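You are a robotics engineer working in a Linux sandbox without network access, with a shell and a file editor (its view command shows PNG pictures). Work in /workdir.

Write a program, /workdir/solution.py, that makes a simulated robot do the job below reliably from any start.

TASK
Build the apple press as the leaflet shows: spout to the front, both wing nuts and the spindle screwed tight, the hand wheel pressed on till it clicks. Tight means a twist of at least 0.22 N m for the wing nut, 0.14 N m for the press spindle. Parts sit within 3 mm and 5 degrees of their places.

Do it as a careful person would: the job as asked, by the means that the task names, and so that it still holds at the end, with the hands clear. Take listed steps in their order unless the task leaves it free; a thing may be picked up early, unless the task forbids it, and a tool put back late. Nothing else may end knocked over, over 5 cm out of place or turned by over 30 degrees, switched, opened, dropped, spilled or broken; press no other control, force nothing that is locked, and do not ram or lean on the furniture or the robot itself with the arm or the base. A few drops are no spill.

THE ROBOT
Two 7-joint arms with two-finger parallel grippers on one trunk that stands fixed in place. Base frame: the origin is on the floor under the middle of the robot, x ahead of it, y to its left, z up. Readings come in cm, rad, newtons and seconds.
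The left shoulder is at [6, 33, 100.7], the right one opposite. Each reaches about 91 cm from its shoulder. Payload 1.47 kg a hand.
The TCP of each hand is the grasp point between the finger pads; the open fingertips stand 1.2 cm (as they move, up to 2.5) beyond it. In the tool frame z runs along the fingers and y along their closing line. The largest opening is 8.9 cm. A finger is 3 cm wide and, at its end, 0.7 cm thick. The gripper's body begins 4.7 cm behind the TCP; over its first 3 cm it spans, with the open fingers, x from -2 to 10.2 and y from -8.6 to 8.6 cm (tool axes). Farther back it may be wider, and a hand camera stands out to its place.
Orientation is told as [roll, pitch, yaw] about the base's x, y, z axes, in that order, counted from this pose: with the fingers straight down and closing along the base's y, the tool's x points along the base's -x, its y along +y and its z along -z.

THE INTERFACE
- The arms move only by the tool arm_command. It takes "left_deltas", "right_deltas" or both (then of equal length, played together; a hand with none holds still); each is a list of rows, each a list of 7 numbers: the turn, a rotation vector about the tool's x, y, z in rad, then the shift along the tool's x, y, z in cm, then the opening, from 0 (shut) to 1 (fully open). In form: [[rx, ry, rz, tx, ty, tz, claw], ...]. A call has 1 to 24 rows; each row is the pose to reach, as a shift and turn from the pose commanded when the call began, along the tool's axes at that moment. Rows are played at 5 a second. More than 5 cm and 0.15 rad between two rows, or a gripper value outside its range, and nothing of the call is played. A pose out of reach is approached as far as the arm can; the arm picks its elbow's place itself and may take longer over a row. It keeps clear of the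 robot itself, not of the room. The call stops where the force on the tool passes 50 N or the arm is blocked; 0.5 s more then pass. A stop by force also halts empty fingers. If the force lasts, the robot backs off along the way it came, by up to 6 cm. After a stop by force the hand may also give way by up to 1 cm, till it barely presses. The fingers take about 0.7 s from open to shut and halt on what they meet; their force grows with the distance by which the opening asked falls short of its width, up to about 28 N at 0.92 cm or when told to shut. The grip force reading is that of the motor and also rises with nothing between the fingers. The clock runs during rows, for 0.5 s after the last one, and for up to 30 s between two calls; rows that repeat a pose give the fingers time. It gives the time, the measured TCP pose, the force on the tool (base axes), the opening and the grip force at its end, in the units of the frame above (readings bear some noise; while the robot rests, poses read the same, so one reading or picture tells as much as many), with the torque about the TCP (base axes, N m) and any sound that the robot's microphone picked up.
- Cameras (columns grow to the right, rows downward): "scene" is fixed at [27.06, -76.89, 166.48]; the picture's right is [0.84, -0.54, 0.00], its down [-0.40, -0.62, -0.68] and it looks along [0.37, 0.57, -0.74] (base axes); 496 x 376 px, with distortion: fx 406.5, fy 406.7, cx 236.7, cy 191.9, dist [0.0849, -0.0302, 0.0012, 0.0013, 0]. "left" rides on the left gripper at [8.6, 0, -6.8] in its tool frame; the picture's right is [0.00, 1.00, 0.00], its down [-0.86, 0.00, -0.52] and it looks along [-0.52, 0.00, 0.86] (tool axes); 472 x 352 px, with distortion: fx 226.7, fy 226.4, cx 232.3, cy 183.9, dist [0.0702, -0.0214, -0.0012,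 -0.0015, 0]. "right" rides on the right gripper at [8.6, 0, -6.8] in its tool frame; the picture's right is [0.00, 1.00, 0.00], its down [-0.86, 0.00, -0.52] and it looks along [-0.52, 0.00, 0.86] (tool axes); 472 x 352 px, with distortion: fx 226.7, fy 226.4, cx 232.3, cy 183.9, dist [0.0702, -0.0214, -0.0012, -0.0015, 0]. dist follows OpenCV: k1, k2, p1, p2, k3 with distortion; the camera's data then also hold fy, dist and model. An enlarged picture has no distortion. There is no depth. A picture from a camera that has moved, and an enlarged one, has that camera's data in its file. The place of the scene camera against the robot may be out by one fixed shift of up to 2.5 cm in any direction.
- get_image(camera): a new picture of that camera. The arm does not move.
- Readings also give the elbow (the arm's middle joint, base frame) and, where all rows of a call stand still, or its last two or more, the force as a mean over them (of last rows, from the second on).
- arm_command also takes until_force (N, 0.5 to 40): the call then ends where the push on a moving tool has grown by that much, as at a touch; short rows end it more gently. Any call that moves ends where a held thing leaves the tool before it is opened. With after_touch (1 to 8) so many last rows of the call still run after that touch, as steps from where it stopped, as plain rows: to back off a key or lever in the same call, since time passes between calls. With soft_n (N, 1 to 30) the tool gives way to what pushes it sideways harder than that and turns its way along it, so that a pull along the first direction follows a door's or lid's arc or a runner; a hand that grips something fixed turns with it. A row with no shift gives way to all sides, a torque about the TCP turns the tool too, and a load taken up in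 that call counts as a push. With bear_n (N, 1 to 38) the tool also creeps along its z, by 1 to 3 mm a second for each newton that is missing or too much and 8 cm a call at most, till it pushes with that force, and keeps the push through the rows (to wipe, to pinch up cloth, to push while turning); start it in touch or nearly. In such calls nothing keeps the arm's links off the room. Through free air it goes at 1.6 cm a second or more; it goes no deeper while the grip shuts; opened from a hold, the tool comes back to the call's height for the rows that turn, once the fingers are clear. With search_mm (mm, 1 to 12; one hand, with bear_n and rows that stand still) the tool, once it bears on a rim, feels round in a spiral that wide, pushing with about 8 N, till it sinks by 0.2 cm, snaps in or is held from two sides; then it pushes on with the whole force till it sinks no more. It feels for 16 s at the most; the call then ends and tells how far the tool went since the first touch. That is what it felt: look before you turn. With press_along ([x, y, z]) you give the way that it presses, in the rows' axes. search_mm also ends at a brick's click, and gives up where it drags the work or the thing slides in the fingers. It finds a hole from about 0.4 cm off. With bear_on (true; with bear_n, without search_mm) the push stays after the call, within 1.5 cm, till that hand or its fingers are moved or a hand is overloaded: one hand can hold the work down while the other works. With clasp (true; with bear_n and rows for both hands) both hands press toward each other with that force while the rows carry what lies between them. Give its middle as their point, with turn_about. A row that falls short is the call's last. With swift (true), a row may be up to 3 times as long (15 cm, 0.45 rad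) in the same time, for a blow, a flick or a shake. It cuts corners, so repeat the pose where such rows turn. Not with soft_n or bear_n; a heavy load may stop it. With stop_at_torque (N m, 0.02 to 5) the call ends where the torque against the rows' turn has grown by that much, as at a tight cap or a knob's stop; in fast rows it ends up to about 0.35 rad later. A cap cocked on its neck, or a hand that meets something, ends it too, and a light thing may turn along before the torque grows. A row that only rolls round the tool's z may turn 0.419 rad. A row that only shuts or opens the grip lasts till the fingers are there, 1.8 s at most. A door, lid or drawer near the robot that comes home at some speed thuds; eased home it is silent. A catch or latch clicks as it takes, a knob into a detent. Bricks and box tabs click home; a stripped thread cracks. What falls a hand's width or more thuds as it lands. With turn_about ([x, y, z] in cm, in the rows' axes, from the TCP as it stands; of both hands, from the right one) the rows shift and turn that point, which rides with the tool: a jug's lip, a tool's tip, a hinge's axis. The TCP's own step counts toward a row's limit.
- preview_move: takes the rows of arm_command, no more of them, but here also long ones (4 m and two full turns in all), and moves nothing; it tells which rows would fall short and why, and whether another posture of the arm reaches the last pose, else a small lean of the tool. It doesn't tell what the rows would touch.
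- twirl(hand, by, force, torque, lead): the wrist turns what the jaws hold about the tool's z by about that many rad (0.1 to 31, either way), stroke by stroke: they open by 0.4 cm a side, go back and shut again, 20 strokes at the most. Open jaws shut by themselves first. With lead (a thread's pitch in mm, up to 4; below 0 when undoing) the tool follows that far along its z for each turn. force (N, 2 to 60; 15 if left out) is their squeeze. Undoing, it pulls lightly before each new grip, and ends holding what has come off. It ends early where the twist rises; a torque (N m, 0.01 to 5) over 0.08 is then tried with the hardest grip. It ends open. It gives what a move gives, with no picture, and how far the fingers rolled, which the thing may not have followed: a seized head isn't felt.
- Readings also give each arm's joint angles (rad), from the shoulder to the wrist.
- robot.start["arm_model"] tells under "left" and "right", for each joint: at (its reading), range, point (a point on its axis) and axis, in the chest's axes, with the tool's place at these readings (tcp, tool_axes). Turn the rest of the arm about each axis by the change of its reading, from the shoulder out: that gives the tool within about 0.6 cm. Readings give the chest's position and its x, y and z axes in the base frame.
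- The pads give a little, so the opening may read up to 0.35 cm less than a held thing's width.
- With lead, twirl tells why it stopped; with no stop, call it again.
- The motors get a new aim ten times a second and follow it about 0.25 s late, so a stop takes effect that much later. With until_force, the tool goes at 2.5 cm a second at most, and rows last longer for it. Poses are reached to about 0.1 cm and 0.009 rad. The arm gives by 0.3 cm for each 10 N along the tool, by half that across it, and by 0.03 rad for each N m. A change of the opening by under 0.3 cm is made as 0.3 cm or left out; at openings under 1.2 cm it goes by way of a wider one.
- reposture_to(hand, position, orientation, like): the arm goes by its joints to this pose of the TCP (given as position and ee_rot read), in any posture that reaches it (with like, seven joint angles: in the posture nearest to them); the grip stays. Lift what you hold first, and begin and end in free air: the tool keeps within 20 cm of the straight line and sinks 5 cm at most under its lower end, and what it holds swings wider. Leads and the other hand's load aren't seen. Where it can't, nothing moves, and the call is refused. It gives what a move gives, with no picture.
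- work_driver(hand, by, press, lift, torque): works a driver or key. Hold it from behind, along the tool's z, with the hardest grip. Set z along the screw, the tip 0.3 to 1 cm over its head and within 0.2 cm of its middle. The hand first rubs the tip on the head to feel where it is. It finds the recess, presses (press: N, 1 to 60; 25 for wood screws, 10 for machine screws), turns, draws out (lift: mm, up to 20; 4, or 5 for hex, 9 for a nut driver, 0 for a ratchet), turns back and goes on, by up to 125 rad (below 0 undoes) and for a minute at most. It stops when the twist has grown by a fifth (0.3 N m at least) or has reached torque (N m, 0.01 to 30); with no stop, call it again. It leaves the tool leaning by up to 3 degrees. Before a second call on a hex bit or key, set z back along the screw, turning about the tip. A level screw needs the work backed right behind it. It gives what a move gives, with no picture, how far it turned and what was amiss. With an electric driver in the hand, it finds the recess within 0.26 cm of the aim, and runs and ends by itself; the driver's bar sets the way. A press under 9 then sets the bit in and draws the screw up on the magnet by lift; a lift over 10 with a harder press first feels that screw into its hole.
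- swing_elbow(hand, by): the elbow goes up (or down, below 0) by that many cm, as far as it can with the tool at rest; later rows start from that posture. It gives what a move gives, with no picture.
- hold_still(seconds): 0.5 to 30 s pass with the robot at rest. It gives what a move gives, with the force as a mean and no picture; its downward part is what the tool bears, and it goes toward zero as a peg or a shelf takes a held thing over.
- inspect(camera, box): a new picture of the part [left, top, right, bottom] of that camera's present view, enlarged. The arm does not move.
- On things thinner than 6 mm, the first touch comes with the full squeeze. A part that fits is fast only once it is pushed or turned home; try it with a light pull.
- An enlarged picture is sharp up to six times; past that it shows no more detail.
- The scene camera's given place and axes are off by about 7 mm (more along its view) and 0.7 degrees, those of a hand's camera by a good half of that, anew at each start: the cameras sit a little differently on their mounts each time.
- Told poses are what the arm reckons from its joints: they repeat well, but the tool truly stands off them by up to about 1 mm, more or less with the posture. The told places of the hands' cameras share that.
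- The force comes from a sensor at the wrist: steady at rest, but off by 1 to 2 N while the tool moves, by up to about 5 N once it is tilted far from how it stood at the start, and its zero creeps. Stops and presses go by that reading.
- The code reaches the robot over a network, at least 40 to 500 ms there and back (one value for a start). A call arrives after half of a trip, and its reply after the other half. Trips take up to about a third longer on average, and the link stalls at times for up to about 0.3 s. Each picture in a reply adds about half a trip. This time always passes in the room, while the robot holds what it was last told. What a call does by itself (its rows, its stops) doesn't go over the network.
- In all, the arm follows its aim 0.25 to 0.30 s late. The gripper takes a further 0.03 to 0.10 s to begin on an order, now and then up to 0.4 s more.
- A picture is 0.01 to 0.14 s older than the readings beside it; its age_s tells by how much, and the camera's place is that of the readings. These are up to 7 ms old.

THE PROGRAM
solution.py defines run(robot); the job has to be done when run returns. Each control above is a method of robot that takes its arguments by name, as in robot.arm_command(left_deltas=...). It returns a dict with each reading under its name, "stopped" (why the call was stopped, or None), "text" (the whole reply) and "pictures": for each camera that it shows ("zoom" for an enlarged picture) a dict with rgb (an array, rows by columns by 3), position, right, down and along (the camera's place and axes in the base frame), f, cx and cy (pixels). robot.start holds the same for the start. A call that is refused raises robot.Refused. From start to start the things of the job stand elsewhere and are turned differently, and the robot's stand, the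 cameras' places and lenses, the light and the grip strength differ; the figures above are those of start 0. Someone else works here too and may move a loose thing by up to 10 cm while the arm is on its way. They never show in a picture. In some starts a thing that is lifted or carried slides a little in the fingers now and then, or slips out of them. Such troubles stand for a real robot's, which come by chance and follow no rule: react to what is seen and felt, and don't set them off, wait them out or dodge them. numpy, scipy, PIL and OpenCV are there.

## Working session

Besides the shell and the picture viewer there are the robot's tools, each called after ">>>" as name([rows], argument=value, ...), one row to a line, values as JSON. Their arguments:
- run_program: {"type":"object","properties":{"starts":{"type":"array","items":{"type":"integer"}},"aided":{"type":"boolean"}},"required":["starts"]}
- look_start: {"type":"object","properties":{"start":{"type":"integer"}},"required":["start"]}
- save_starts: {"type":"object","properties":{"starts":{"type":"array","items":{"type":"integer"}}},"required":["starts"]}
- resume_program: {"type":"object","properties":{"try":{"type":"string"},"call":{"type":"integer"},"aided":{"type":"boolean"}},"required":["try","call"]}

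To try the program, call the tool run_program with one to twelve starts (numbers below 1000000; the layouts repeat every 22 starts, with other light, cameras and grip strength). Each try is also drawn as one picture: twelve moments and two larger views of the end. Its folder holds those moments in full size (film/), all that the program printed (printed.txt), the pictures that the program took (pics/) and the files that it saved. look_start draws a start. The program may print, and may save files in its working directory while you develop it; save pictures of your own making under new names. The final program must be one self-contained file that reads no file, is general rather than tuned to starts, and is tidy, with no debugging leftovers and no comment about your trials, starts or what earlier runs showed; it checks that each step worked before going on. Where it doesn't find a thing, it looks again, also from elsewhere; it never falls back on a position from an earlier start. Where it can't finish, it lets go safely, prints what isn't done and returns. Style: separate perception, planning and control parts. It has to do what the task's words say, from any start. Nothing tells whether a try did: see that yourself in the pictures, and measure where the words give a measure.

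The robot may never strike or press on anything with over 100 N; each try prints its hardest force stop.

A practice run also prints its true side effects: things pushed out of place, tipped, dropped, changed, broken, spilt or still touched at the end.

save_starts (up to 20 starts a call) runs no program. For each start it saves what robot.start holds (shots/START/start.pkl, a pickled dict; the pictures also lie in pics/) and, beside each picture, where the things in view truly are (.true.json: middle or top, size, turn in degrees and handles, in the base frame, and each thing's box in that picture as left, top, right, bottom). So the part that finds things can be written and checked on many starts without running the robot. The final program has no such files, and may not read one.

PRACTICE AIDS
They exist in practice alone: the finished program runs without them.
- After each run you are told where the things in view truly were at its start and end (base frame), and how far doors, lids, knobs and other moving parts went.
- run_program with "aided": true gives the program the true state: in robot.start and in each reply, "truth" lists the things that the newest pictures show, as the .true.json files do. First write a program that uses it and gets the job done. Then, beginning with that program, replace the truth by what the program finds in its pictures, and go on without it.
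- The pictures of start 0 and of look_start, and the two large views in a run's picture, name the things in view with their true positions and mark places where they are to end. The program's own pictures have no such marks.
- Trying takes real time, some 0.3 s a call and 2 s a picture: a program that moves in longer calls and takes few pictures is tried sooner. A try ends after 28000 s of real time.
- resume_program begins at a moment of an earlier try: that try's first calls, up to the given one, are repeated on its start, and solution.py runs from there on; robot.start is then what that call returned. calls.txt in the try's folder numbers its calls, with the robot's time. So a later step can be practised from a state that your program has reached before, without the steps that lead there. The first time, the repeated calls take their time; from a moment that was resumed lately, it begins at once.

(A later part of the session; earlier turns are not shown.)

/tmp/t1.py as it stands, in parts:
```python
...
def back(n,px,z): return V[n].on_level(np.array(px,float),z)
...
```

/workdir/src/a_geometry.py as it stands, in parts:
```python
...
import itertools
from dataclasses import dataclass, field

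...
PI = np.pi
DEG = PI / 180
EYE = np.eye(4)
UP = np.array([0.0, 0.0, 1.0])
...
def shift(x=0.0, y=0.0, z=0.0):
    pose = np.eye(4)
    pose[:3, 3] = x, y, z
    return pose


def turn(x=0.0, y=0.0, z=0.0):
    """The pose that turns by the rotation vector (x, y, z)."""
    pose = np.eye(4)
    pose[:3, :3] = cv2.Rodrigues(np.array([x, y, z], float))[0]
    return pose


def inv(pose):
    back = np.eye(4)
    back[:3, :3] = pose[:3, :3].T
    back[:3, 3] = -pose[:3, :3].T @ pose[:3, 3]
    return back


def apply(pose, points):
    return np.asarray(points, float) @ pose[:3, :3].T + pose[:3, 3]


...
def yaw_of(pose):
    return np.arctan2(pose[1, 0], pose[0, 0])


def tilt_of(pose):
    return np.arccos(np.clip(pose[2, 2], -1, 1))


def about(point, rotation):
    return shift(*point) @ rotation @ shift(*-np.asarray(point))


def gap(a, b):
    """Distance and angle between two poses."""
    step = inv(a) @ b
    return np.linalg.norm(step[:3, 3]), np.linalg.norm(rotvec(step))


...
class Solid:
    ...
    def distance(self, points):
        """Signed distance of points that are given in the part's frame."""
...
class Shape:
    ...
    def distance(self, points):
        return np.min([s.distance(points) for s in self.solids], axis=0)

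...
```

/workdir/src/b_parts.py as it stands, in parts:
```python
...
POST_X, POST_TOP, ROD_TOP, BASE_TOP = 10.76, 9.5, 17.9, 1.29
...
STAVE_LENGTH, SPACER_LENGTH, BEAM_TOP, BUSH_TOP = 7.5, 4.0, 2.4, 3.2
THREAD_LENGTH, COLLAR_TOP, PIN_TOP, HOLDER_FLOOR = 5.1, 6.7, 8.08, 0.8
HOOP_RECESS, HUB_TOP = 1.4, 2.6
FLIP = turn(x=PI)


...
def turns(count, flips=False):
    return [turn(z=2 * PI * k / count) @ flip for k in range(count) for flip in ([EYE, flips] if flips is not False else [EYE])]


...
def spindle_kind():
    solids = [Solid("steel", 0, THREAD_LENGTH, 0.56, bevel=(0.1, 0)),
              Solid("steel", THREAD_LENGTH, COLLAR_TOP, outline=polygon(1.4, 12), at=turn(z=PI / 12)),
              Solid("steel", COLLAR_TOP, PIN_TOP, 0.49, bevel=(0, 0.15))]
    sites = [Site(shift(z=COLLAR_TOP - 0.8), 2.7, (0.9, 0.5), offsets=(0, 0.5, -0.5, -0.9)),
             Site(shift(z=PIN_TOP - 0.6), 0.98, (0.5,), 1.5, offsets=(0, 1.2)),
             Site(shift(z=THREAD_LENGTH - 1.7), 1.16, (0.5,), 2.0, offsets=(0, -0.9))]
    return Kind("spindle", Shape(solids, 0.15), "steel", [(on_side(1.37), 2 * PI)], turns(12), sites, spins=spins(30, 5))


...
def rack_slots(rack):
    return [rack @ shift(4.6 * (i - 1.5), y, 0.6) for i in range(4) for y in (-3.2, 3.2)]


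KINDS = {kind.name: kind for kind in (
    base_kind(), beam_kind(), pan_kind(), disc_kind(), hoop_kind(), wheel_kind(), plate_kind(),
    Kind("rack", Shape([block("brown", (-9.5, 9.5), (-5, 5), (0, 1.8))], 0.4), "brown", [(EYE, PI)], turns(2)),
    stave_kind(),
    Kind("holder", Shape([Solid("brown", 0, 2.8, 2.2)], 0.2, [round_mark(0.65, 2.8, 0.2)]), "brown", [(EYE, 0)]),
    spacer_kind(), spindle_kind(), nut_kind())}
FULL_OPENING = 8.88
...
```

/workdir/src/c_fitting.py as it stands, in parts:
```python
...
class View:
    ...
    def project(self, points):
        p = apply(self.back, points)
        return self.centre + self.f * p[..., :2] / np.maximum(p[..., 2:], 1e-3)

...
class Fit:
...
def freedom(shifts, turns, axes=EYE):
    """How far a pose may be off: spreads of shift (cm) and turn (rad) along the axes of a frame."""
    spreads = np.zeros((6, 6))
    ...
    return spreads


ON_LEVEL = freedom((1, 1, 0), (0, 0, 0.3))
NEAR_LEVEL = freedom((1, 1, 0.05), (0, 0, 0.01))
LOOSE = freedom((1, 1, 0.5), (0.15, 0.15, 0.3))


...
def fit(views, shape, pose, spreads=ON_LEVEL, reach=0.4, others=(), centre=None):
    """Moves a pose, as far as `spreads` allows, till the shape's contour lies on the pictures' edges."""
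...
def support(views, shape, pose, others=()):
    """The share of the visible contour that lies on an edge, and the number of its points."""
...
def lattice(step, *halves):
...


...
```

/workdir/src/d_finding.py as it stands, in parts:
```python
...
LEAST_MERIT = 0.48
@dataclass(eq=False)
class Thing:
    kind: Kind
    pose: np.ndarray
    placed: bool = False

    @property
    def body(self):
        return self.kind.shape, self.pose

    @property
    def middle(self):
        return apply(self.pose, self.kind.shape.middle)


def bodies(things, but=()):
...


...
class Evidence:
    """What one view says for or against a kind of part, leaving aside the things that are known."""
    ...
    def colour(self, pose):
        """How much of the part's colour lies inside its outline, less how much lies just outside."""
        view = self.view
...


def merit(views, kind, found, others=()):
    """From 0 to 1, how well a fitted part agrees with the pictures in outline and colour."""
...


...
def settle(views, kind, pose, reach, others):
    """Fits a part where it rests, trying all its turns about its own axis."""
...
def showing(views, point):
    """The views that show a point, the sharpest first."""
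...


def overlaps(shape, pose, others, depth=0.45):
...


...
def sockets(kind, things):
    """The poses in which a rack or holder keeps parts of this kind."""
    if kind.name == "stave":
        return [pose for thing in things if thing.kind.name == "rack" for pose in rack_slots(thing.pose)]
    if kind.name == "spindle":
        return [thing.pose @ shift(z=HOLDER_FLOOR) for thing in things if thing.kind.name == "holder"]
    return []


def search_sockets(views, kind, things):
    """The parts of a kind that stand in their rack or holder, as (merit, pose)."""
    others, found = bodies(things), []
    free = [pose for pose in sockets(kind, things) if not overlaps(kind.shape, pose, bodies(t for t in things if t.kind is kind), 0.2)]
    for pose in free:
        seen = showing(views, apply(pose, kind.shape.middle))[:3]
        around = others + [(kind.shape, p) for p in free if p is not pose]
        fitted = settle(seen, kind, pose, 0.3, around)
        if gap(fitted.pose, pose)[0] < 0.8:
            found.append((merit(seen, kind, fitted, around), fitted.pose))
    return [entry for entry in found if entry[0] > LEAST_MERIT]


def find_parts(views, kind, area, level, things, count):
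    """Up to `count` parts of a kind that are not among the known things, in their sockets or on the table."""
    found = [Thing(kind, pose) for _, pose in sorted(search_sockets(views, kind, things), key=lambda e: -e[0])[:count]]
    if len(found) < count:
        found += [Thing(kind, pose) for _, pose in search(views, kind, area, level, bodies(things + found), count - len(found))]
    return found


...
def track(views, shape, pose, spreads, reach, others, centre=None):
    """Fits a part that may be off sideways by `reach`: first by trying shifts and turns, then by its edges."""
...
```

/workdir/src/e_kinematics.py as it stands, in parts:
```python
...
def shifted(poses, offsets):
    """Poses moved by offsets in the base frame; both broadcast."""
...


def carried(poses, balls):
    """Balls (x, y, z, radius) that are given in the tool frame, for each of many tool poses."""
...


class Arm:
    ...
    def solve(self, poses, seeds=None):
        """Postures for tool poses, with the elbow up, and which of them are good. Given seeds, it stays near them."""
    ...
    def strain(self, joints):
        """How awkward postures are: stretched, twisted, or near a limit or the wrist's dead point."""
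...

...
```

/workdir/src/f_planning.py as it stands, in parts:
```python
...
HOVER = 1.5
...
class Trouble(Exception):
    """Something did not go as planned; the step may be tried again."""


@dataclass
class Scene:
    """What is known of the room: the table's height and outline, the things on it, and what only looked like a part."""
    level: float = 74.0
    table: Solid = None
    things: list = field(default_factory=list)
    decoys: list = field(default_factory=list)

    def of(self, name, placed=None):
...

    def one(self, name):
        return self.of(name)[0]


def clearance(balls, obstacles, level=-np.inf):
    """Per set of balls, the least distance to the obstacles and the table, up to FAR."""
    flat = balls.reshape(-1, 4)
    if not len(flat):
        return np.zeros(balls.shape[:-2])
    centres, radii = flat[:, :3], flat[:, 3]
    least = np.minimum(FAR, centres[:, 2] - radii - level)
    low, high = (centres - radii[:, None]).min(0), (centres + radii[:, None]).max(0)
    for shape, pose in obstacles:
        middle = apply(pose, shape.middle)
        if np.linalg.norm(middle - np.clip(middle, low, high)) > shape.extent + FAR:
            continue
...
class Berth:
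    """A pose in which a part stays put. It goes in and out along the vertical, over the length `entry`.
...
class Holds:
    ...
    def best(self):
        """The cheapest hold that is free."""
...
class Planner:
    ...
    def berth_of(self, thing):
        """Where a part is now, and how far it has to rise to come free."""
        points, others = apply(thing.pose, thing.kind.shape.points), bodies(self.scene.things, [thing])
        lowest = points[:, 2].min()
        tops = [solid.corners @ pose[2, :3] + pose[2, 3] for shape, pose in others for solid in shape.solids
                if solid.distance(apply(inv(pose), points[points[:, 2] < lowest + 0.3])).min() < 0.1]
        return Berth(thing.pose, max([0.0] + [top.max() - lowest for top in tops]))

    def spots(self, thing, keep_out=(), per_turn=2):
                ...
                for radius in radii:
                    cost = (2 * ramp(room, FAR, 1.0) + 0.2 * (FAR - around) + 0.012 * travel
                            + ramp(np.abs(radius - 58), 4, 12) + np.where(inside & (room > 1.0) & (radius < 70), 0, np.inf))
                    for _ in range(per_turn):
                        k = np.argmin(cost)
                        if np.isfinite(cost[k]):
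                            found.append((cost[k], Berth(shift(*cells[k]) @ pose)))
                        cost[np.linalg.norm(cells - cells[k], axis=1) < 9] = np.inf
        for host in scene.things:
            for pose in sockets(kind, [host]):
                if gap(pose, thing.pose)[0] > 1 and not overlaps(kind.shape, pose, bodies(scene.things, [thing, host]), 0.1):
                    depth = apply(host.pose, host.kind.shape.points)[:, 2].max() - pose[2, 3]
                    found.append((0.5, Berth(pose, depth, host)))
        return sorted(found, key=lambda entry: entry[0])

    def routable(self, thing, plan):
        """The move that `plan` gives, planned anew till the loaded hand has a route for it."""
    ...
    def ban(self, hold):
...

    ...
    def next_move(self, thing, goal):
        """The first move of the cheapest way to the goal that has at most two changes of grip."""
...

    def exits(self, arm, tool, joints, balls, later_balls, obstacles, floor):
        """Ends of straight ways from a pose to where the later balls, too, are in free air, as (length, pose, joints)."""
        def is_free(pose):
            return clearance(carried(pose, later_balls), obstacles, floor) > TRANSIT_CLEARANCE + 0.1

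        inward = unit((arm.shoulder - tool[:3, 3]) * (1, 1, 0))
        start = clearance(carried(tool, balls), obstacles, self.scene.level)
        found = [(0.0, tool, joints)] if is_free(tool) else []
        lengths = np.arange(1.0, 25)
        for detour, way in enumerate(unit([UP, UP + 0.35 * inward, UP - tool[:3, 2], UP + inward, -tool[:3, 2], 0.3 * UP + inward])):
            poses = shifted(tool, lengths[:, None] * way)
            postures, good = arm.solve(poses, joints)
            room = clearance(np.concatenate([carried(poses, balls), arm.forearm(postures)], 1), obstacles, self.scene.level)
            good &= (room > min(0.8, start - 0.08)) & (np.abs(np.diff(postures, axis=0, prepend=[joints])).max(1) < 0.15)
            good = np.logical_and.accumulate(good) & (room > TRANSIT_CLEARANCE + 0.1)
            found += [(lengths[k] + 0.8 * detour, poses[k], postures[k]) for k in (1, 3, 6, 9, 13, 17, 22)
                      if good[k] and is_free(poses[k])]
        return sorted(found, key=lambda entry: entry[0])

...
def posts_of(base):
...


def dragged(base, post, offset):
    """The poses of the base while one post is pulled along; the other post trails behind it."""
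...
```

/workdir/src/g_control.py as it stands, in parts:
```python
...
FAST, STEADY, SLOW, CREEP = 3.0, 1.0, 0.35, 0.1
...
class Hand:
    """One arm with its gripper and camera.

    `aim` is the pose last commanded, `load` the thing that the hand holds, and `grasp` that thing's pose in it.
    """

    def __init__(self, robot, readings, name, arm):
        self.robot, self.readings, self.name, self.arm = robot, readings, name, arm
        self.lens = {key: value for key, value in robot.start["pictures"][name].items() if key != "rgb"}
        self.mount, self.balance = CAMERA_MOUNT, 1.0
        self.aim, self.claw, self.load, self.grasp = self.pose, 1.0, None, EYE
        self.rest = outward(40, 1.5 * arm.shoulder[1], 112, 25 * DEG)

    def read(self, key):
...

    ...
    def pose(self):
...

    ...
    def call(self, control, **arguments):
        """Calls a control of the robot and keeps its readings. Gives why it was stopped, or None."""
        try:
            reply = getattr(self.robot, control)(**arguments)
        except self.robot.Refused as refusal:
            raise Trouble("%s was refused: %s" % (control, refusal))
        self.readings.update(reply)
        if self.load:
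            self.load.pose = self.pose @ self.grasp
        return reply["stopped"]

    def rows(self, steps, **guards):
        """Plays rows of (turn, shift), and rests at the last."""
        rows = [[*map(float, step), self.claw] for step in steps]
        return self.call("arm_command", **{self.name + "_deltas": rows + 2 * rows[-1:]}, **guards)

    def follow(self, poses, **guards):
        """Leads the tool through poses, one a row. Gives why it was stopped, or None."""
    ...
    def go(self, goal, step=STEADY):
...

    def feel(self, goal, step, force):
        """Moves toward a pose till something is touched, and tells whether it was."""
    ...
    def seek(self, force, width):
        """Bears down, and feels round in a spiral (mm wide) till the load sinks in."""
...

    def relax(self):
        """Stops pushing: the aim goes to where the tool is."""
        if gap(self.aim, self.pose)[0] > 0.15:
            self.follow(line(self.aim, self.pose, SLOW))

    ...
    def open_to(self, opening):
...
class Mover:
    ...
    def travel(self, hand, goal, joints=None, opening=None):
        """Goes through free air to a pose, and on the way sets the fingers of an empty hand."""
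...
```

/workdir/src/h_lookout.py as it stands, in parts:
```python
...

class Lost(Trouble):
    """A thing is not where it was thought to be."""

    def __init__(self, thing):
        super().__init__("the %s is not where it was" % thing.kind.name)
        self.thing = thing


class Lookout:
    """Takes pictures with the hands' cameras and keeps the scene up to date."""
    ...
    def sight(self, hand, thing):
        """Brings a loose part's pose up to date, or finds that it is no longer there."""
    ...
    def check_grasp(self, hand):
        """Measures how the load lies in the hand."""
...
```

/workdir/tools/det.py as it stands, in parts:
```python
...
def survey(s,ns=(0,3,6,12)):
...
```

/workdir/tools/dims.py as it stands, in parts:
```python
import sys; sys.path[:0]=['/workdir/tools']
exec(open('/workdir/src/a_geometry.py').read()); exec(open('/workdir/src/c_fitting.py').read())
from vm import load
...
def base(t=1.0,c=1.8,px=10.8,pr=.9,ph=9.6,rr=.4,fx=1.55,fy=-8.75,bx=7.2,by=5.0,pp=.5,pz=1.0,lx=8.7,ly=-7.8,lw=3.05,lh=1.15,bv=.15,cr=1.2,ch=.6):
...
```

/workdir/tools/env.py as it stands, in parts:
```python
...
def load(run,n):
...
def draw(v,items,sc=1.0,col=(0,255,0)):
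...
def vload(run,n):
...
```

View /tmp/m.jpg

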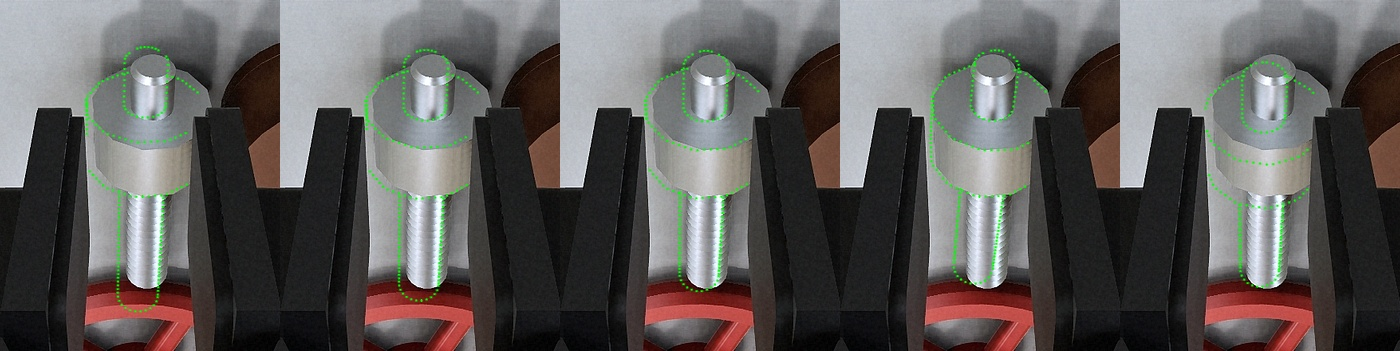

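```bash
cd /workdir; cat > /tmp/a.py <<'E'
import sys; sys.path.insert(0,'tools')
from env import *
v=vload('021_start4',588); d=v.d
K=KINDS['spindle']
P=[p for k,p,_ in d['things'] if k=='spindle'][0]
others=[(KINDS[k].shape,p) for k,p,_ in d['things'] if k!='spindle']
ims=[]
for lean in (0,5,8,9,10):
    ax=np.cross(UP,P[:3,2]); 
    c=apply(P,(0,0,THREAD_LENGTH))
    Q=about(c,turn(*(-lean*DEG*ax)))@P
    Q=shift(z=74.05-apply(Q,K.shape.points)[:,2].min())@Q
    f=max((track([v],K.shape,Q@s,ON_LEVEL,0.8,others) for s in K.spins),key=lambda f:f.support)
    g=fit([v],K.shape,f.pose,freedom((1,1,.3),(.1,.1,.1)),0.15,others)
    print(lean,f.support,f.count,np.round(f.pose[:3,3],2),merit([v],K,f,others),'| free',g.support,np.round(g.pose[:3,3],2),90-tilt_of(g.pose)/DEG)
    ims.append(draw(v,[(K.shape,f.pose)]))
cv2.imwrite('/tmp/m.jpg',np.hstack([i[:,100:380] for i in ims]))
E
python3 /tmp/a.py; sed -n 1,60p tools/det.py
```

```text
0 0.5057451673248367 181 [ 58.68 -56.14  75.4 ] 0.6182684348065765 | free 0.5467006382325713 [ 58.69 -56.12  75.35] 1.2680912260023547
5 0.6334213095075739 177 [ 58.67 -56.18  74.95] 0.6854576210925255 | free 0.7885297262195063 [ 58.7  -56.05  74.81] 7.526581077034223
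8 0.7599043720609568 175 [ 58.7  -56.1   74.68] 0.7653435651624023 | free 0.7898439391206373 [ 58.71 -56.06  74.78] 7.651218470918863
9 0.7502075794565098 174 [ 58.72 -56.05  74.6 ] 0.7653898537712929 | free 0.7495394800739394 [ 58.72 -56.04  74.71] 8.346389081654308
10 0.7330197892097051 174 [ 58.74 -55.96  74.6 ] 0.7588873045108098 | free 0.7416911727808404 [ 58.73 -56.02  74.68] 8.776888938745302
exec(open('/workdir/tools/env.py').read())
M=pickle.load(open('/workdir/v/mounts.pkl','rb'))
def survey(s,ns=(0,3,6,12)):
    D={n:load(f'007_start{s}',n) for n in (0,1,2,3,4,5,6,7,8,12,13,14)}
    bal={h:white_balance([D[n]['pic'] for n in (0,3,6,12) if D[n]['hand']==h]) for h in('left','right')}
    V={n:View(d['pic'],toolpose(d)@M[s,d['hand']],[(finger_screen(8.88),toolpose(d))],bal[d['hand']]) for n,d in D.items()}
    return V
if __name__=='__main__':
  ims=[]
  for s in map(int,sys.argv[2:]):
    V=survey(s); t0=time.time()
    ov=[V[n] for n in (0,3,6,12)]
    area=Solid('table',0,74,outline=table_outline(ov,74.0))
    vs=ov if sys.argv[1]=='o' else list(V.values()) if sys.argv[1]=='a' else [v for v in V.values() if v not in ov]
    things=[]; line=''; T=truth(s)
    for name,kind in KINDS.items():
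        t1=time.time()
        vs=list(V.values()) if sys.argv[1]=='a' else [v for v in V.values() if v not in ov] if kind.shape.extent<4.5 and name!='stave' else ov
        f=search_sockets(vs,kind,things)
        if len(f)<kind.count: f+=search(vs,kind,area,74.0,bodies(things)+[(kind.shape,p) for _,p in f],kind.count-len(f))
        line+=f' {name}'+('!!MISSING' if len(f)<kind.count else '')
        for m,p in f:
            things.append(Thing(kind,p)); tt=[P for k,P in T if k==name]
            e=min([min(np.abs(apply(P@S,kind.shape.points[::7])-apply(p,kind.shape.points[::7])).max() for S in (kind.twins if name not in('plate','spacer') else [inv(P)@shift(*P[:3,3])@turn(z=yaw_of(p))])) for P in tt]) if tt else 0
            line+=' %.2f'%m+('L' if tilt_of(p)>.5 else '')+(' ERR%.1f'%e if e>.35 else '')
        line+='(%.0fs)'%(time.time()-t1) if time.time()-t1>2 else ''
    print(s,'%.0fs'%(time.time()-t0),len(area.outline),line,flush=True)
    pickle.dump(([(t.kind.name,t.pose) for t in things],area.outline),open(f'/workdir/v/world{s}.pkl','wb'))
    cv2.imwrite(f'/workdir/v/det{s}.png',draw(V[4],bodies(things),1.0))
```

View /tmp/m.jpg

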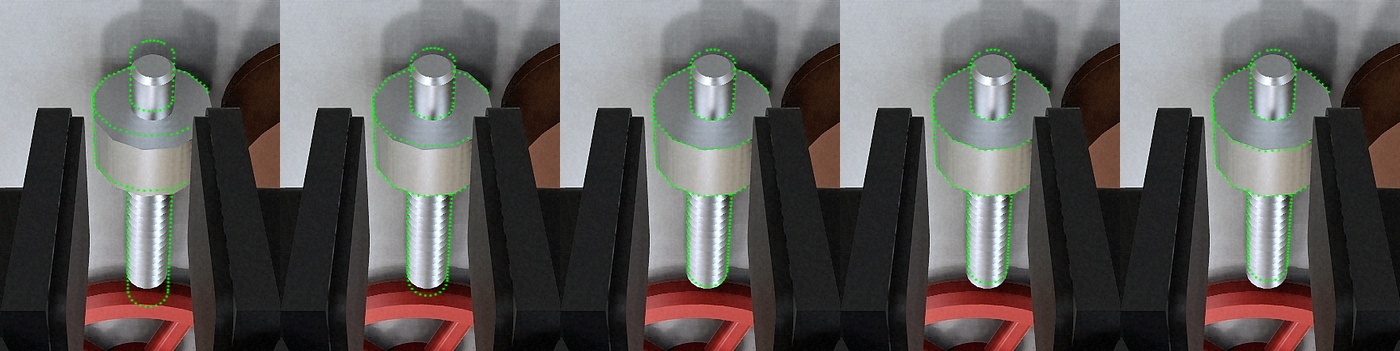

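```bash
cd /workdir; sed -i 's/\[(on_side(1.37), 2 \* PI)\], turns(12), sites/[(on_side(0.55, 9 * DEG), 2 * PI)], turns(12), sites/' src/b_parts.py; cp -r v v_old; (python3 tools/det.py t 0 1 2 3 4 5 > /tmp/d1.txt 2>&1 &  python3 tools/det.py t 6 7 8 9 10 11 > /tmp/d2.txt 2>&1; wait); cat /tmp/d1.txt /tmp/d2.txt | sed 's/base.* holder/.. holder/'; cat tools/plan.py
```

```text
0 27s 4  .. holder 0.61 spacer 0.93 0.90 spindle 0.85 nut 0.72L 0.68L(11s)
1 32s 4  .. holder 0.73 spacer 0.94 0.88 spindle 0.82 nut 0.76 0.70(13s)
2 40s 5  .. holder 0.95 spacer 0.92 0.85 spindle 0.56L(10s) nut 0.72L 0.66L(16s)
3 30s 4  .. holder 0.79 spacer 0.91 0.84 spindle 0.80 nut 0.71 0.70L(13s)
4 46s 4  .. holder 0.95 spacer 0.91 0.88 spindle 0.55L(13s) nut 0.80 0.73(17s)
5 43s 4  .. holder 0.63 spacer 0.87 0.85 spindle 0.80 nut 0.69L 0.58L(27s)
6 39s 4  .. holder 0.90 spacer 0.93 0.85 spindle 0.59L(10s) nut 0.79 0.71(13s)
7 31s 4  .. holder 0.62 spacer 0.94 0.92 spindle 0.82 nut 0.70 0.69(13s)
8 42s 4  .. holder 0.91 spacer 0.88 0.85 spindle 0.54L(9s) nut 0.71L 0.68(13s)
9 37s 4  .. holder 0.95 spacer 0.89 0.87 spindle 0.51L(10s) nut 0.72L 0.63(9s)
10 29s 5  .. holder 0.70 spacer 0.89 0.73 spindle 0.79 nut 0.74 0.73L(13s)
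11 40s 4  .. holder 0.92 spacer 0.89 0.87 spindle 0.53L(10s) nut 0.76 0.76L(13s)
exec(open('/workdir/tools/env.py').read())
def setup(s):
    st=pickle.load(open(f'/workdir/shots/{s}/start.pkl','rb')); chest=frame(st['chest position'],st['chest axes'])
    A={h:Arm(st['arm_model'][h],chest) for h in('right','left')}
    W,o=pickle.load(open(f'/workdir/v/world{s}.pkl','rb'))
    sc=Scene(74.0,Solid('table',0,200,outline=o),[Thing(KINDS[k],p) for k,p in W])
    return Planner(A,sc),sc
def desc(h): return f"{h.hand[0]} t{np.degrees(np.arccos(min(1,-h.tool[2,2]))):.0f} w{h.grip.site.width} o{h.opening:.1f} gc{h.grip.cost:.1f}"
def carry(P,t,goal):
    for k in range(4):
        t0=time.time()
        try: m=P.routable(t,lambda:P.next_move(t,goal))
        except Trouble: m=None
        if m is None: print('   ',t.kind.name,'NO MOVE',t.pose[:3,3],'%.1fs'%(time.time()-t0)); t.pose=goal.pose; return
        t1=time.time()
        rr='bans %d'%len(P.banned) if P.banned else ''; P.banned.clear()
        if VERB or m.cost>6 or m.target is not goal or rr: print('   ',t.kind.name,'c%.1f'%m.cost,desc(m.take),'->',desc(m.leave),'goal' if m.target is goal else np.round(m.target.pose[:2,3]),rr,'%.1f+%.1fs'%(t1-t0,time.time()-t1))
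        t.pose=m.leave.part
        if m.target is goal: return
VERB=False
if __name__=='__main__':
  VERB=len(sys.argv)==2
  for s in map(int,sys.argv[1:]):
    P,sc=setup(s); t0=time.time()
    base=sc.one('base'); W=Walk(P); way=W.plan(); print(s,base.pose[:2,3],round(yaw_of(base.pose)/DEG),'->',W.target[:2,3],round(yaw_of(W.target)/DEG),len(way),'short %.1f'%W.shortfall(W.target),'%.1fs'%(time.time()-t0))
    ko=[(base.kind.shape,p) for p in way[::3]+way[-1:]]
    for t in sc.things:
        if t is not base and t.kind.sites and W.room(way,[t]).min()<1.0:
            m=P.routable(t,lambda:P.move_aside(t,ko))
            print('   aside',t.kind.name,m and (round(m.cost,1),desc(m.take),np.round(m.target.pose[:2,3])))
            if m: t.pose=m.leave.part
    line=''
    while (pull:=W.next_pull(base.pose,sc.things,(7,5,3,1.5))) and W.shortfall(base.pose)>0:
        h=W.hold(*pull); line+=' p%d %.1f %s;'%(pull[0],np.linalg.norm(pull[1]),desc(h)[:6]); base.pose=dragged(base.pose,*pull)[-1]
    print('   ',line,'short %.1f'%W.shortfall(base.pose),'%.1fs'%(time.time()-t0)); B=base.pose
    D=B@shift(z=BASE_TOP+PAN_FLOOR)
    goals=[('pan',Berth(B@shift(z=BASE_TOP),1.3)),('disc',Berth(D,2.2))]+[('stave',Berth(D@slot(k),1.2)) for k in (2,6,1,3,5,7,0,4)]
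    goals+=[('hoop',Berth(D@shift(z=SLOT_FLOOR+STAVE_LENGTH-HOOP_RECESS),1.1)),('plate',Berth(D@shift(z=DISC_TOP),5.5))]+[('spacer',Berth(B@shift(x,0,POST_TOP),8.4)) for x in(-POST_X,POST_X)]
    goals+=[('beam',Berth(B@shift(z=13.5),4.4))]+[('nut',Berth(B@shift(x,0,ROD_TOP),0,None,True)) for x in(-POST_X,POST_X)]+[('spindle',Berth(B@shift(z=16.7),0,None,True)),('wheel',Berth(B@shift(z=18.3),1.4,None,True))]
    for name,g in goals:
        t=P.easiest(sc.of(name,False),g); carry(P,t,g); t.placed=True
        if name=='nut': t.pose=shift(z=-2)@t.pose
        if name=='spindle': t.pose=shift(z=-5.1)@t.pose
    print('   total %.0fs'%(time.time()-t0),flush=True)
```

```bash
cd /workdir; cat > /tmp/a.py <<'E'
import sys; sys.argv=['x']; __name__='m'
exec(open('/workdir/tools/det.py').read())
rows=[]
for s in (2,4,6,8,9,11):
    V=survey(s); row=[]
    for d in ('v_old','v'):
        W,o=pickle.load(open(f'/workdir/{d}/world{s}.pkl','rb'))
        P=[p for k,p in W if k=='spindle'][0]; K=KINDS['spindle']; m=apply(P,K.shape.middle)
        v=showing([V[n] for n in (1,2,4,5,7,8,13,14)],m)[0]
        oth=[(KINDS[k].shape,p) for k,p in W if k!='spindle']
        f=Fit(P,*support([v],K.shape,P,oth)); print(s,d,round(f.support,2),round(Evidence(v,K,oth).colour(P),2))
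        x,y=(v.project(m)*3).astype(int)
        if d=='v_old': row.append(np.pad(draw(v,[],3.0),((200,200),(200,200),(0,0)))[y+90:y+310,x+90:x+310])
        row.append(np.pad(draw(v,[(K.shape,P)],3.0),((200,200),(200,200),(0,0)))[y+90:y+310,x+90:x+310])
    rows.append(np.vstack(row))
cv2.imwrite('/tmp/m.jpg',np.hstack(rows))
E
python3 /tmp/a.py
```

```text
2 v_old 0.47 0.87
2 v 0.37 0.85
4 v_old 0.7 0.74
4 v 0.4 0.7
6 v_old 0.46 0.71
6 v 0.55 0.64
8 v_old 0.38 0.88
8 v 0.31 0.83
9 v_old 0.37 0.54
9 v 0.33 0.72
11 v_old 0.46 0.83
11 v 0.36 0.8
```

View /tmp/m.jpg

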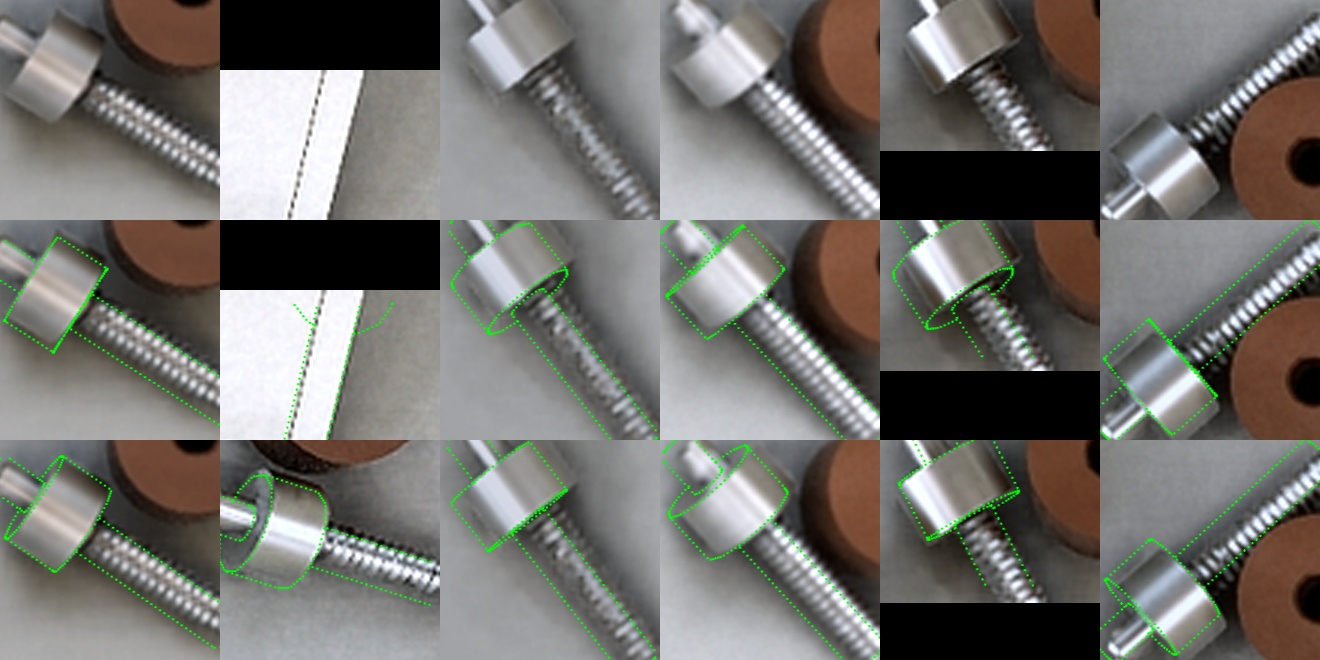

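```bash
cd /workdir; cp -r src /tmp/src_before_rewrite; python3 - <<'E'
import re
def sub(f,a,b,n=1):
    s=open(f).read(); assert s.count(a)>=1,(f,a); s=s.replace(a,b) if n==0 else s.replace(a,b,n); open(f,'w').write(s)
# catalogue
sub('src/b_parts.py','HOOP_RECESS, HUB_TOP = 1.4, 2.6\n','HOOP_RECESS, HUB_TOP = 1.4, 2.6\nBEAM_LEVEL, NUT_SLIDE, SPINDLE_SLIDE = POST_TOP + SPACER_LENGTH, 1.25, 1.0\n')
sub('src/c_fitting.py','LOOSE = freedom((1, 1, 0.5), (0.15, 0.15, 0.3))\n','ON_AXIS = freedom((0.04, 0.04, 0.5), (0, 0, 0.3))\n')
sub('src/d_finding.py','''class Thing:
    kind: Kind
    pose: np.ndarray
    placed: bool = False
''','''class Thing:
    """A part, a rack or a holder; it moves along with its `host`."""
    kind: Kind
    pose: np.ndarray
    placed: bool = False
    host: "Thing" = None
''')
sub('src/d_finding.py','''    """The poses in which a rack or holder keeps parts of this kind."""
    if kind.name == "stave":
        return [pose for thing in things if thing.kind.name == "rack" for pose in rack_slots(thing.pose)]
    if kind.name == "spindle":
        return [thing.pose @ shift(z=HOLDER_FLOOR) for thing in things if thing.kind.name == "holder"]
    return []
''','''    """Where racks and holders keep parts of this kind, as (host, pose)."""
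    if kind.name == "stave":
        return [(thing, pose) for thing in things if thing.kind.name == "rack" for pose in rack_slots(thing.pose)]
    if kind.name == "spindle":
        return [(thing, thing.pose @ shift(z=HOLDER_FLOOR)) for thing in things if thing.kind.name == "holder"]
    return []
''')
sub('src/d_finding.py','''    """The parts of a kind that stand in their rack or holder, as (merit, pose)."""
    others, found = bodies(things), []
    free = [pose for pose in sockets(kind, things) if not overlaps(kind.shape, pose, bodies(t for t in things if t.kind is kind), 0.2)]
    for pose in free:
        seen = showing(views, apply(pose, kind.shape.middle))[:3]
        around = others + [(kind.shape, p) for p in free if p is not pose]
        fitted = settle(seen, kind, pose, 0.3, around)
        if gap(fitted.pose, pose)[0] < 0.8:
            found.append((merit(seen, kind, fitted, around), fitted.pose))
    return [entry for entry in found if entry[0] > LEAST_MERIT]
''','''    """The parts of a kind that stand in their rack or holder, the surest first."""
    others, fellows, found = bodies(things), bodies(t for t in things if t.kind is kind), []
    free = [(host, pose) for host, pose in sockets(kind, things) if not overlaps(kind.shape, pose, fellows, 0.2)]
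    for host, pose in free:
        seen = showing(views, apply(pose, kind.shape.middle))[:3]
        around = others + [(kind.shape, p) for _, p in free if p is not pose]
        fitted = settle(seen, kind, pose, 0.3, around)
        if gap(fitted.pose, pose)[0] < 0.8:
            found.append((merit(seen, kind, fitted, around), Thing(kind, fitted.pose, host=host)))
    return [thing for value, thing in sorted(found, key=lambda entry: -entry[0]) if value > LEAST_MERIT]
''')
sub('src/d_finding.py','''    found = [Thing(kind, pose) for _, pose in sorted(search_sockets(views, kind, things), key=lambda e: -e[0])[:count]]
''','''    found = search_sockets(views, kind, things)[:count]
''')
sub('src/f_planning.py','''        for host in scene.things:
            for pose in sockets(kind, [host]):
                if gap(pose, thing.pose)[0] > 1 and not overlaps(kind.shape, pose, bodies(scene.things, [thing, host]), 0.1):
                    depth = apply(host.pose, host.kind.shape.points)[:, 2].max() - pose[2, 3]
                    found.append((0.5, Berth(pose, depth, host)))
''','''        for host, pose in sockets(kind, scene.things):
            if gap(pose, thing.pose)[0] > 1 and not overlaps(kind.shape, pose, bodies(scene.things, [thing, host]), 0.1):
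                depth = apply(host.pose, host.kind.shape.points)[:, 2].max() - pose[2, 3]
                found.append((0.5, Berth(pose, depth, host)))
''')
sub('src/f_planning.py','''    """Something did not go as planned; the step may be tried again."""
''','''    """Something did not go as planned; the step may be tried again."""


class Lost(Trouble):
    """A thing is not where it was thought to be."""

    def __init__(self, thing, how="is not where it was"):
        super().__init__("the %s %s" % (thing.kind.name, how))
        self.thing = thing
''')
sub('src/h_lookout.py','''class Lost(Trouble):
    """A thing is not where it was thought to be."""

    def __init__(self, thing):
        super().__init__("the %s is not where it was" % thing.kind.name)
        self.thing = thing


''','')
sub('src/f_planning.py','''    def one(self, name):
        return self.of(name)[0]
''','''    def one(self, name):
        if not self.of(name):
            raise Trouble("the %s is missing" % name)
        return self.of(name)[0]

    def guests(self, host):
        """All that stands in or on a thing."""
        return [guest for thing in self.things if thing.host is host for guest in [thing] + self.guests(thing)]

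    def move(self, thing, pose):
        """Gives a thing a new pose, and takes its guests along."""
        change = pose @ inv(thing.pose)
        for moved in [thing] + self.guests(thing):
            moved.pose = change @ moved.pose
''')
sub('src/f_planning.py','''        return Berth(thing.pose, max([0.0] + [top.max() - lowest for top in tops]))
''','''        return Berth(thing.pose, max([0.0] + [top.max() - lowest for top in tops]), thing.host)
''')
sub('src/f_planning.py','''    def exits(self, arm, tool''','''    def turning_hold(self, thing, seat):
        """A hold from straight above on a screw, which stays free while the screw goes down to its seat."""
        drop = thing.pose[2, 3] - seat[2, 3]
        holds = self.holds(thing, Berth(shift(z=-drop) @ thing.pose, drop, upright=True))
        centred = np.array([grip.site is thing.kind.sites[0] and abs(grip.tool[2, 2]) > 0.999 for grip in holds.grips])
        holds.costs[~centred[holds.keys % len(holds.grips)]] = np.inf
        hold = holds.best()
        if hold is None:
            raise Trouble("no hold from which to turn the " + thing.kind.name)
        return replace(hold, tool=shift(z=drop) @ hold.tool)

    def free_ground(self, hand, tool, balls, but):
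        """A tool pose just over a free part of the table, leaning as the tool does now, and its posture."""
        scene, arm = self.scene, self.arms[hand]
        low = carried(tool, balls)
        height = tool[2, 3] - (low[:, 2] - low[:, 3]).min() + scene.level + 2 * HOVER
        cells = lattice(4.0, 100, 100, 0) + UP * height
        cells = cells[scene.table.distance(cells) < -7]
        poses = np.vstack([shifted(spin @ shift(*-tool[:3, 3]) @ tool, cells) for spin in turns(6)])
        joints, good = arm.solve(poses)
        poses, joints = poses[good], joints[good]
        room = clearance(carried(shifted(poses, -2 * HOVER * UP), balls), bodies(scene.things, but))
        if not (room > 1.0).any():
            raise Trouble("no free place on the table")
        k = np.argmin(np.where(room > 1.0, arm.strain(joints) - room + 0.02 * np.linalg.norm((poses - tool)[:, :3, 3], axis=1), np.inf))
        return poses[k], joints[k]

    def exits(self, arm, tool''')
sub('src/a_geometry.py','import dataclass, field','import dataclass, field, replace')

# hand
sub('src/g_control.py','''    `aim` is the pose last commanded, `load` the thing that the hand holds, and `grasp` that thing's pose in it.
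''','''    `aim` is the pose last commanded, `load` the thing that the hand holds, `grasp` that thing's pose in it,
    and `span` the opening with which it was taken.
''')
sub('src/g_control.py','self.aim, self.claw, self.load, self.grasp = self.pose, 1.0, None, EYE','self.aim, self.claw, self.load, self.grasp, self.span = self.pose, 1.0, None, EYE, 0.0\n        self.clicks = 0')
sub('src/g_control.py','''        self.readings.update(reply)
        if self.load:
            self.load.pose = self.pose @ self.grasp
        return reply["stopped"]
''','''        self.readings.update(reply)
        self.clicks += "click" in reply["text"].lower()
        if self.load:
            self.load.pose = self.pose @ self.grasp
            if "left the tool" in (reply["stopped"] or "") or self.width < 0.8 * self.span - 0.1:
                self.aim = self.pose
                raise Lost(self.load, "slipped")
        return reply["stopped"]
''')
sub('src/g_control.py','''    def relax(self):''','''    def twirl(self, angle, lead, torque):
        """Turns a screw stroke by stroke, and tells whether it took the torque. The jaws end open."""
        stopped = self.call("twirl", hand=self.name, by=angle, lead=float(np.sign(angle) * lead), torque=torque)
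        self.aim, self.claw = self.pose, self.width / FULL_OPENING
        return "torque asked" in (stopped or "")

    def relax(self):''')
E
cat > src/i_handling.py <<'E'


# ======================================================================================
# Control: taking parts up, putting them down, screwing and pressing
# ======================================================================================

TOUCH, BUMP, DRAG = 5.0, 8.0, 38.0
SEATED = 0.3


@dataclass
class Thread:
    """The pitch (mm) of a screw, and the torque (N m) with which it is tightened."""
    pitch: float
    torque: float


class Handler:
    """Takes parts from berth to berth and fastens them, checking each stage by sight and touch."""

    def __init__(self, mover, lookout):
        self.mover, self.lookout = mover, lookout
        self.scene, self.planner, self.hands = mover.scene, mover.planner, mover.hands

    def reach_for(self, thing, hold, spreads=ON_LEVEL):
        """Brings an open hand round a thing, by a fresh look at it, and gives that hand."""
        hand, thing.pose = self.hands[hold.hand], hold.part
        self.mover.travel(hand, hold.standoff, hold.joints, hold.opening)
        if not self.lookout.sight(hand, thing, spreads):
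            self.planner.ban(hold)
            raise Lost(thing)
        tool = thing.pose @ hold.grip.tool
        if gap(tool, hold.tool)[0] > 0.8 or gap(tool, hold.tool)[1] > 6 * DEG:
            raise Trouble("the %s stands otherwise than was planned for" % thing.kind.name)
        hand.go(shift(*hold.away) @ tool)
        if hand.feel(tool, SLOW, BUMP) and hand.feel(tool, SLOW, BUMP):
            self.back_off(hand, thing, hold)
        return hand

    def back_off(self, hand, thing, hold):
        hand.open_to(hold.opening)
        hand.go(shift(*hold.away) @ thing.pose @ hold.grip.tool)
        self.planner.ban(hold)
        raise Lost(thing, "could not be gripped")

    def grip(self, thing, hold):
        hand = self.reach_for(thing, hold)
        hand.open_to(0)
        if abs(hand.width - hold.grip.site.width + 0.1) > 0.4:
            self.back_off(hand, thing, hold)
        return hand

    def take(self, thing, move):
        hand = self.grip(thing, move.take)
        grasp = inv(hand.pose) @ thing.pose
        hand.load, hand.span, thing.host = thing, hand.width, None
        hand.grasp = shift(y=-apply(grasp, move.take.grip.site.at[:3, 3])[1]) @ grasp
        hand.go(shift(z=move.source.entry + HOVER) @ hand.aim, 2 * SLOW)
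        self.lookout.check_grasp(hand)
        return hand

    def aim(self, hand, berth, pose):
        """Where the load has to go, by a fresh look at it and at what is to receive it."""
        self.lookout.check_grasp(hand)
        if berth.host is None:
            return pose
        before = berth.host.pose
        self.lookout.check_host(hand, berth.host)
        return berth.host.pose @ inv(before) @ pose

    def lower(self, hand, pose, entry):
        """Lowers the load to a pose till it bears, and gives by how much it stands proud."""
        tool = pose @ inv(hand.grasp)
        hand.go(shift(z=entry + 0.4) @ tool, SLOW)
        heights = np.arange(entry + 0.4, -0.6, -CREEP)
        heights = heights[(heights > entry - 0.6) | (heights < 0.6) | (np.arange(len(heights)) % 3 == 0)]
        proud = np.inf
        for _ in range(4):
            hand.follow(shifted(tool, heights[heights < hand.aim[2, 3] - tool[2, 3], None] * UP), until_force=TOUCH)
            before, proud = proud, hand.load.pose[2, 3] - pose[2, 3]
            if proud < 0.12 or before - proud < 0.08:
                break
        return proud

    def insert(self, hand, berth, pose):
        """Lowers the load into a berth, feeling for the way in if need be. Gives the pose reached, or None."""
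        for _ in range(3):
            pose = self.aim(hand, berth, pose)
            if self.lower(hand, pose, berth.entry) < SEATED:
                return pose
            if berth.host:
                hand.seek(BUMP, 3)
                proud = hand.load.pose[2, 3] - pose[2, 3]
                if proud < SEATED:
                    hand.feel(shift(z=proud) @ pose @ inv(hand.grasp), CREEP, 3.0)
                    return pose
            hand.go(shift(z=pose[2, 3] + berth.entry + HOVER - hand.load.pose[2, 3]) @ hand.aim, SLOW)
        return None

    def let_go(self, hand, hold):
        hand.relax()
        hand.load = None
        hand.open_to(hold.opening)
        hand.go(shift(*hold.away) @ hand.aim, 2 * SLOW)

    def put(self, hand, hold, berth):
        """Leaves the load in a berth, and tells whether it went in."""
        thing = hand.load
        self.mover.travel(hand, shift(z=berth.entry + HOVER) @ hold.part @ inv(hand.grasp), hold.joints)
        pose = self.insert(hand, berth, hold.part)
        if pose is None:
            self.planner.ban(hold)
            return False
        if berth.snaps:
            pose = self.press(hand, pose, berth.snaps)
        self.let_go(hand, hold)
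        thing.pose, thing.host = pose @ inv(hold.part) @ berth.pose, berth.host
        if not (self.lookout.sight(hand, thing) or self.lookout.confirm(thing)):
            raise Lost(thing)
        return True

    def carry(self, thing, plan):
        """Makes the move that `plan` gives. A part that does not go in is put back."""
        move = self.planner.routable(thing, plan)
        hand = self.take(thing, move)
        if not self.put(hand, move.leave, move.target):
            self.put(hand, move.take, move.source)
            raise Trouble("the %s did not go in" % thing.kind.name)
        return move

    def bring(self, thing, goal):
        """Brings a part to its goal, changing the grip on the way where that is needed."""
        for _ in range(4):
            if self.carry(thing, lambda: self.planner.next_move(thing, goal)).target is goal:
                return
        raise Trouble("the %s did not get to its place" % thing.kind.name)

    def set_down(self, hand):
        """Lays whatever the jaws still hold on a free part of the table, and opens them."""
        thing = hand.load
        hand.span = 0.0
        hand.call("hold_still", seconds=1.0)
        if hand.width > 0.15:
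            self.mover.travel(hand, *self.planner.free_ground(hand.name, hand.pose, hand.balls, [thing]))
            hand.feel(shift(z=-4 * HOVER) @ hand.aim, SLOW / 2, TOUCH)
            hand.relax()
        hand.load = None
        hand.open_to(hand.width + 2.4)
        hand.go(shift(z=-2.0 * (hand.width > 2.6)) @ EYE @ hand.aim if False else hand.aim)

    def pull(self, base, hold, offset):
        """Drags the base by one of its posts."""
        hand = self.grip(base, hold)
        start = hand.aim
        hand.feel(shift(*offset) @ start, SLOW, DRAG)
        moved = (hand.pose - start)[:3, 3] * (1, 1, 0)
        post = np.argmin(np.linalg.norm(posts_of(base.pose) - start[:3, 3], axis=1))
        base.pose = dragged(base.pose, post, moved)[-1]
        self.let_go(hand, hold)
        if not self.lookout.sight(hand, base, reach=1.5):
            raise Lost(base)

    def screw(self, thing, seat, thread):
        """Turns a part that stands on its thread till it is tight on its seat."""
        hold = self.planner.turning_hold(thing, seat)
        hand = self.reach_for(thing, hold, ON_AXIS)
        for _ in range(16):
            tight = hand.twirl(4 * PI, thread.pitch, thread.torque)
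            height = (hand.pose @ inv(hold.grip.tool))[2, 3]
            thing.pose = shift(*thing.pose[:2, 3], height) @ turn(z=yaw_of(hand.pose @ inv(hold.grip.tool)))
            seen = self.lookout.sight(hand, thing, ON_AXIS)
            if tight or not seen:
                break
            hand.go(thing.pose @ hold.grip.tool, SLOW)
        hand.open_to(hold.opening)
        hand.go(shift(*hold.away) @ hand.aim, 2 * SLOW)
        if not (tight and abs(thing.pose[2, 3] - seat[2, 3]) < SEATED):
            raise Trouble("the %s is not tight on its seat" % thing.kind.name)

    def press(self, hand, pose, depth):
        raise NotImplementedError
E
sed -i '/hand.go(shift(z=-2.0 \* (hand.width/d' src/i_handling.py; grep -n "def sight" -B6 -A20 src/h_lookout.py | head -5
```

```text
150-
151-    def refit(self, hand, thing, spreads=ON_LEVEL, reach=0.6, points=None, centre=None):
152-        """Fits a thing anew in a fresh picture from where the hand is."""
153-        view = hand.look(corners_of(thing) if points is None else points)
154-        return view, track([view], thing.kind.shape, thing.pose, spreads, reach, bodies(self.scene.things, [thing]), centre)
```

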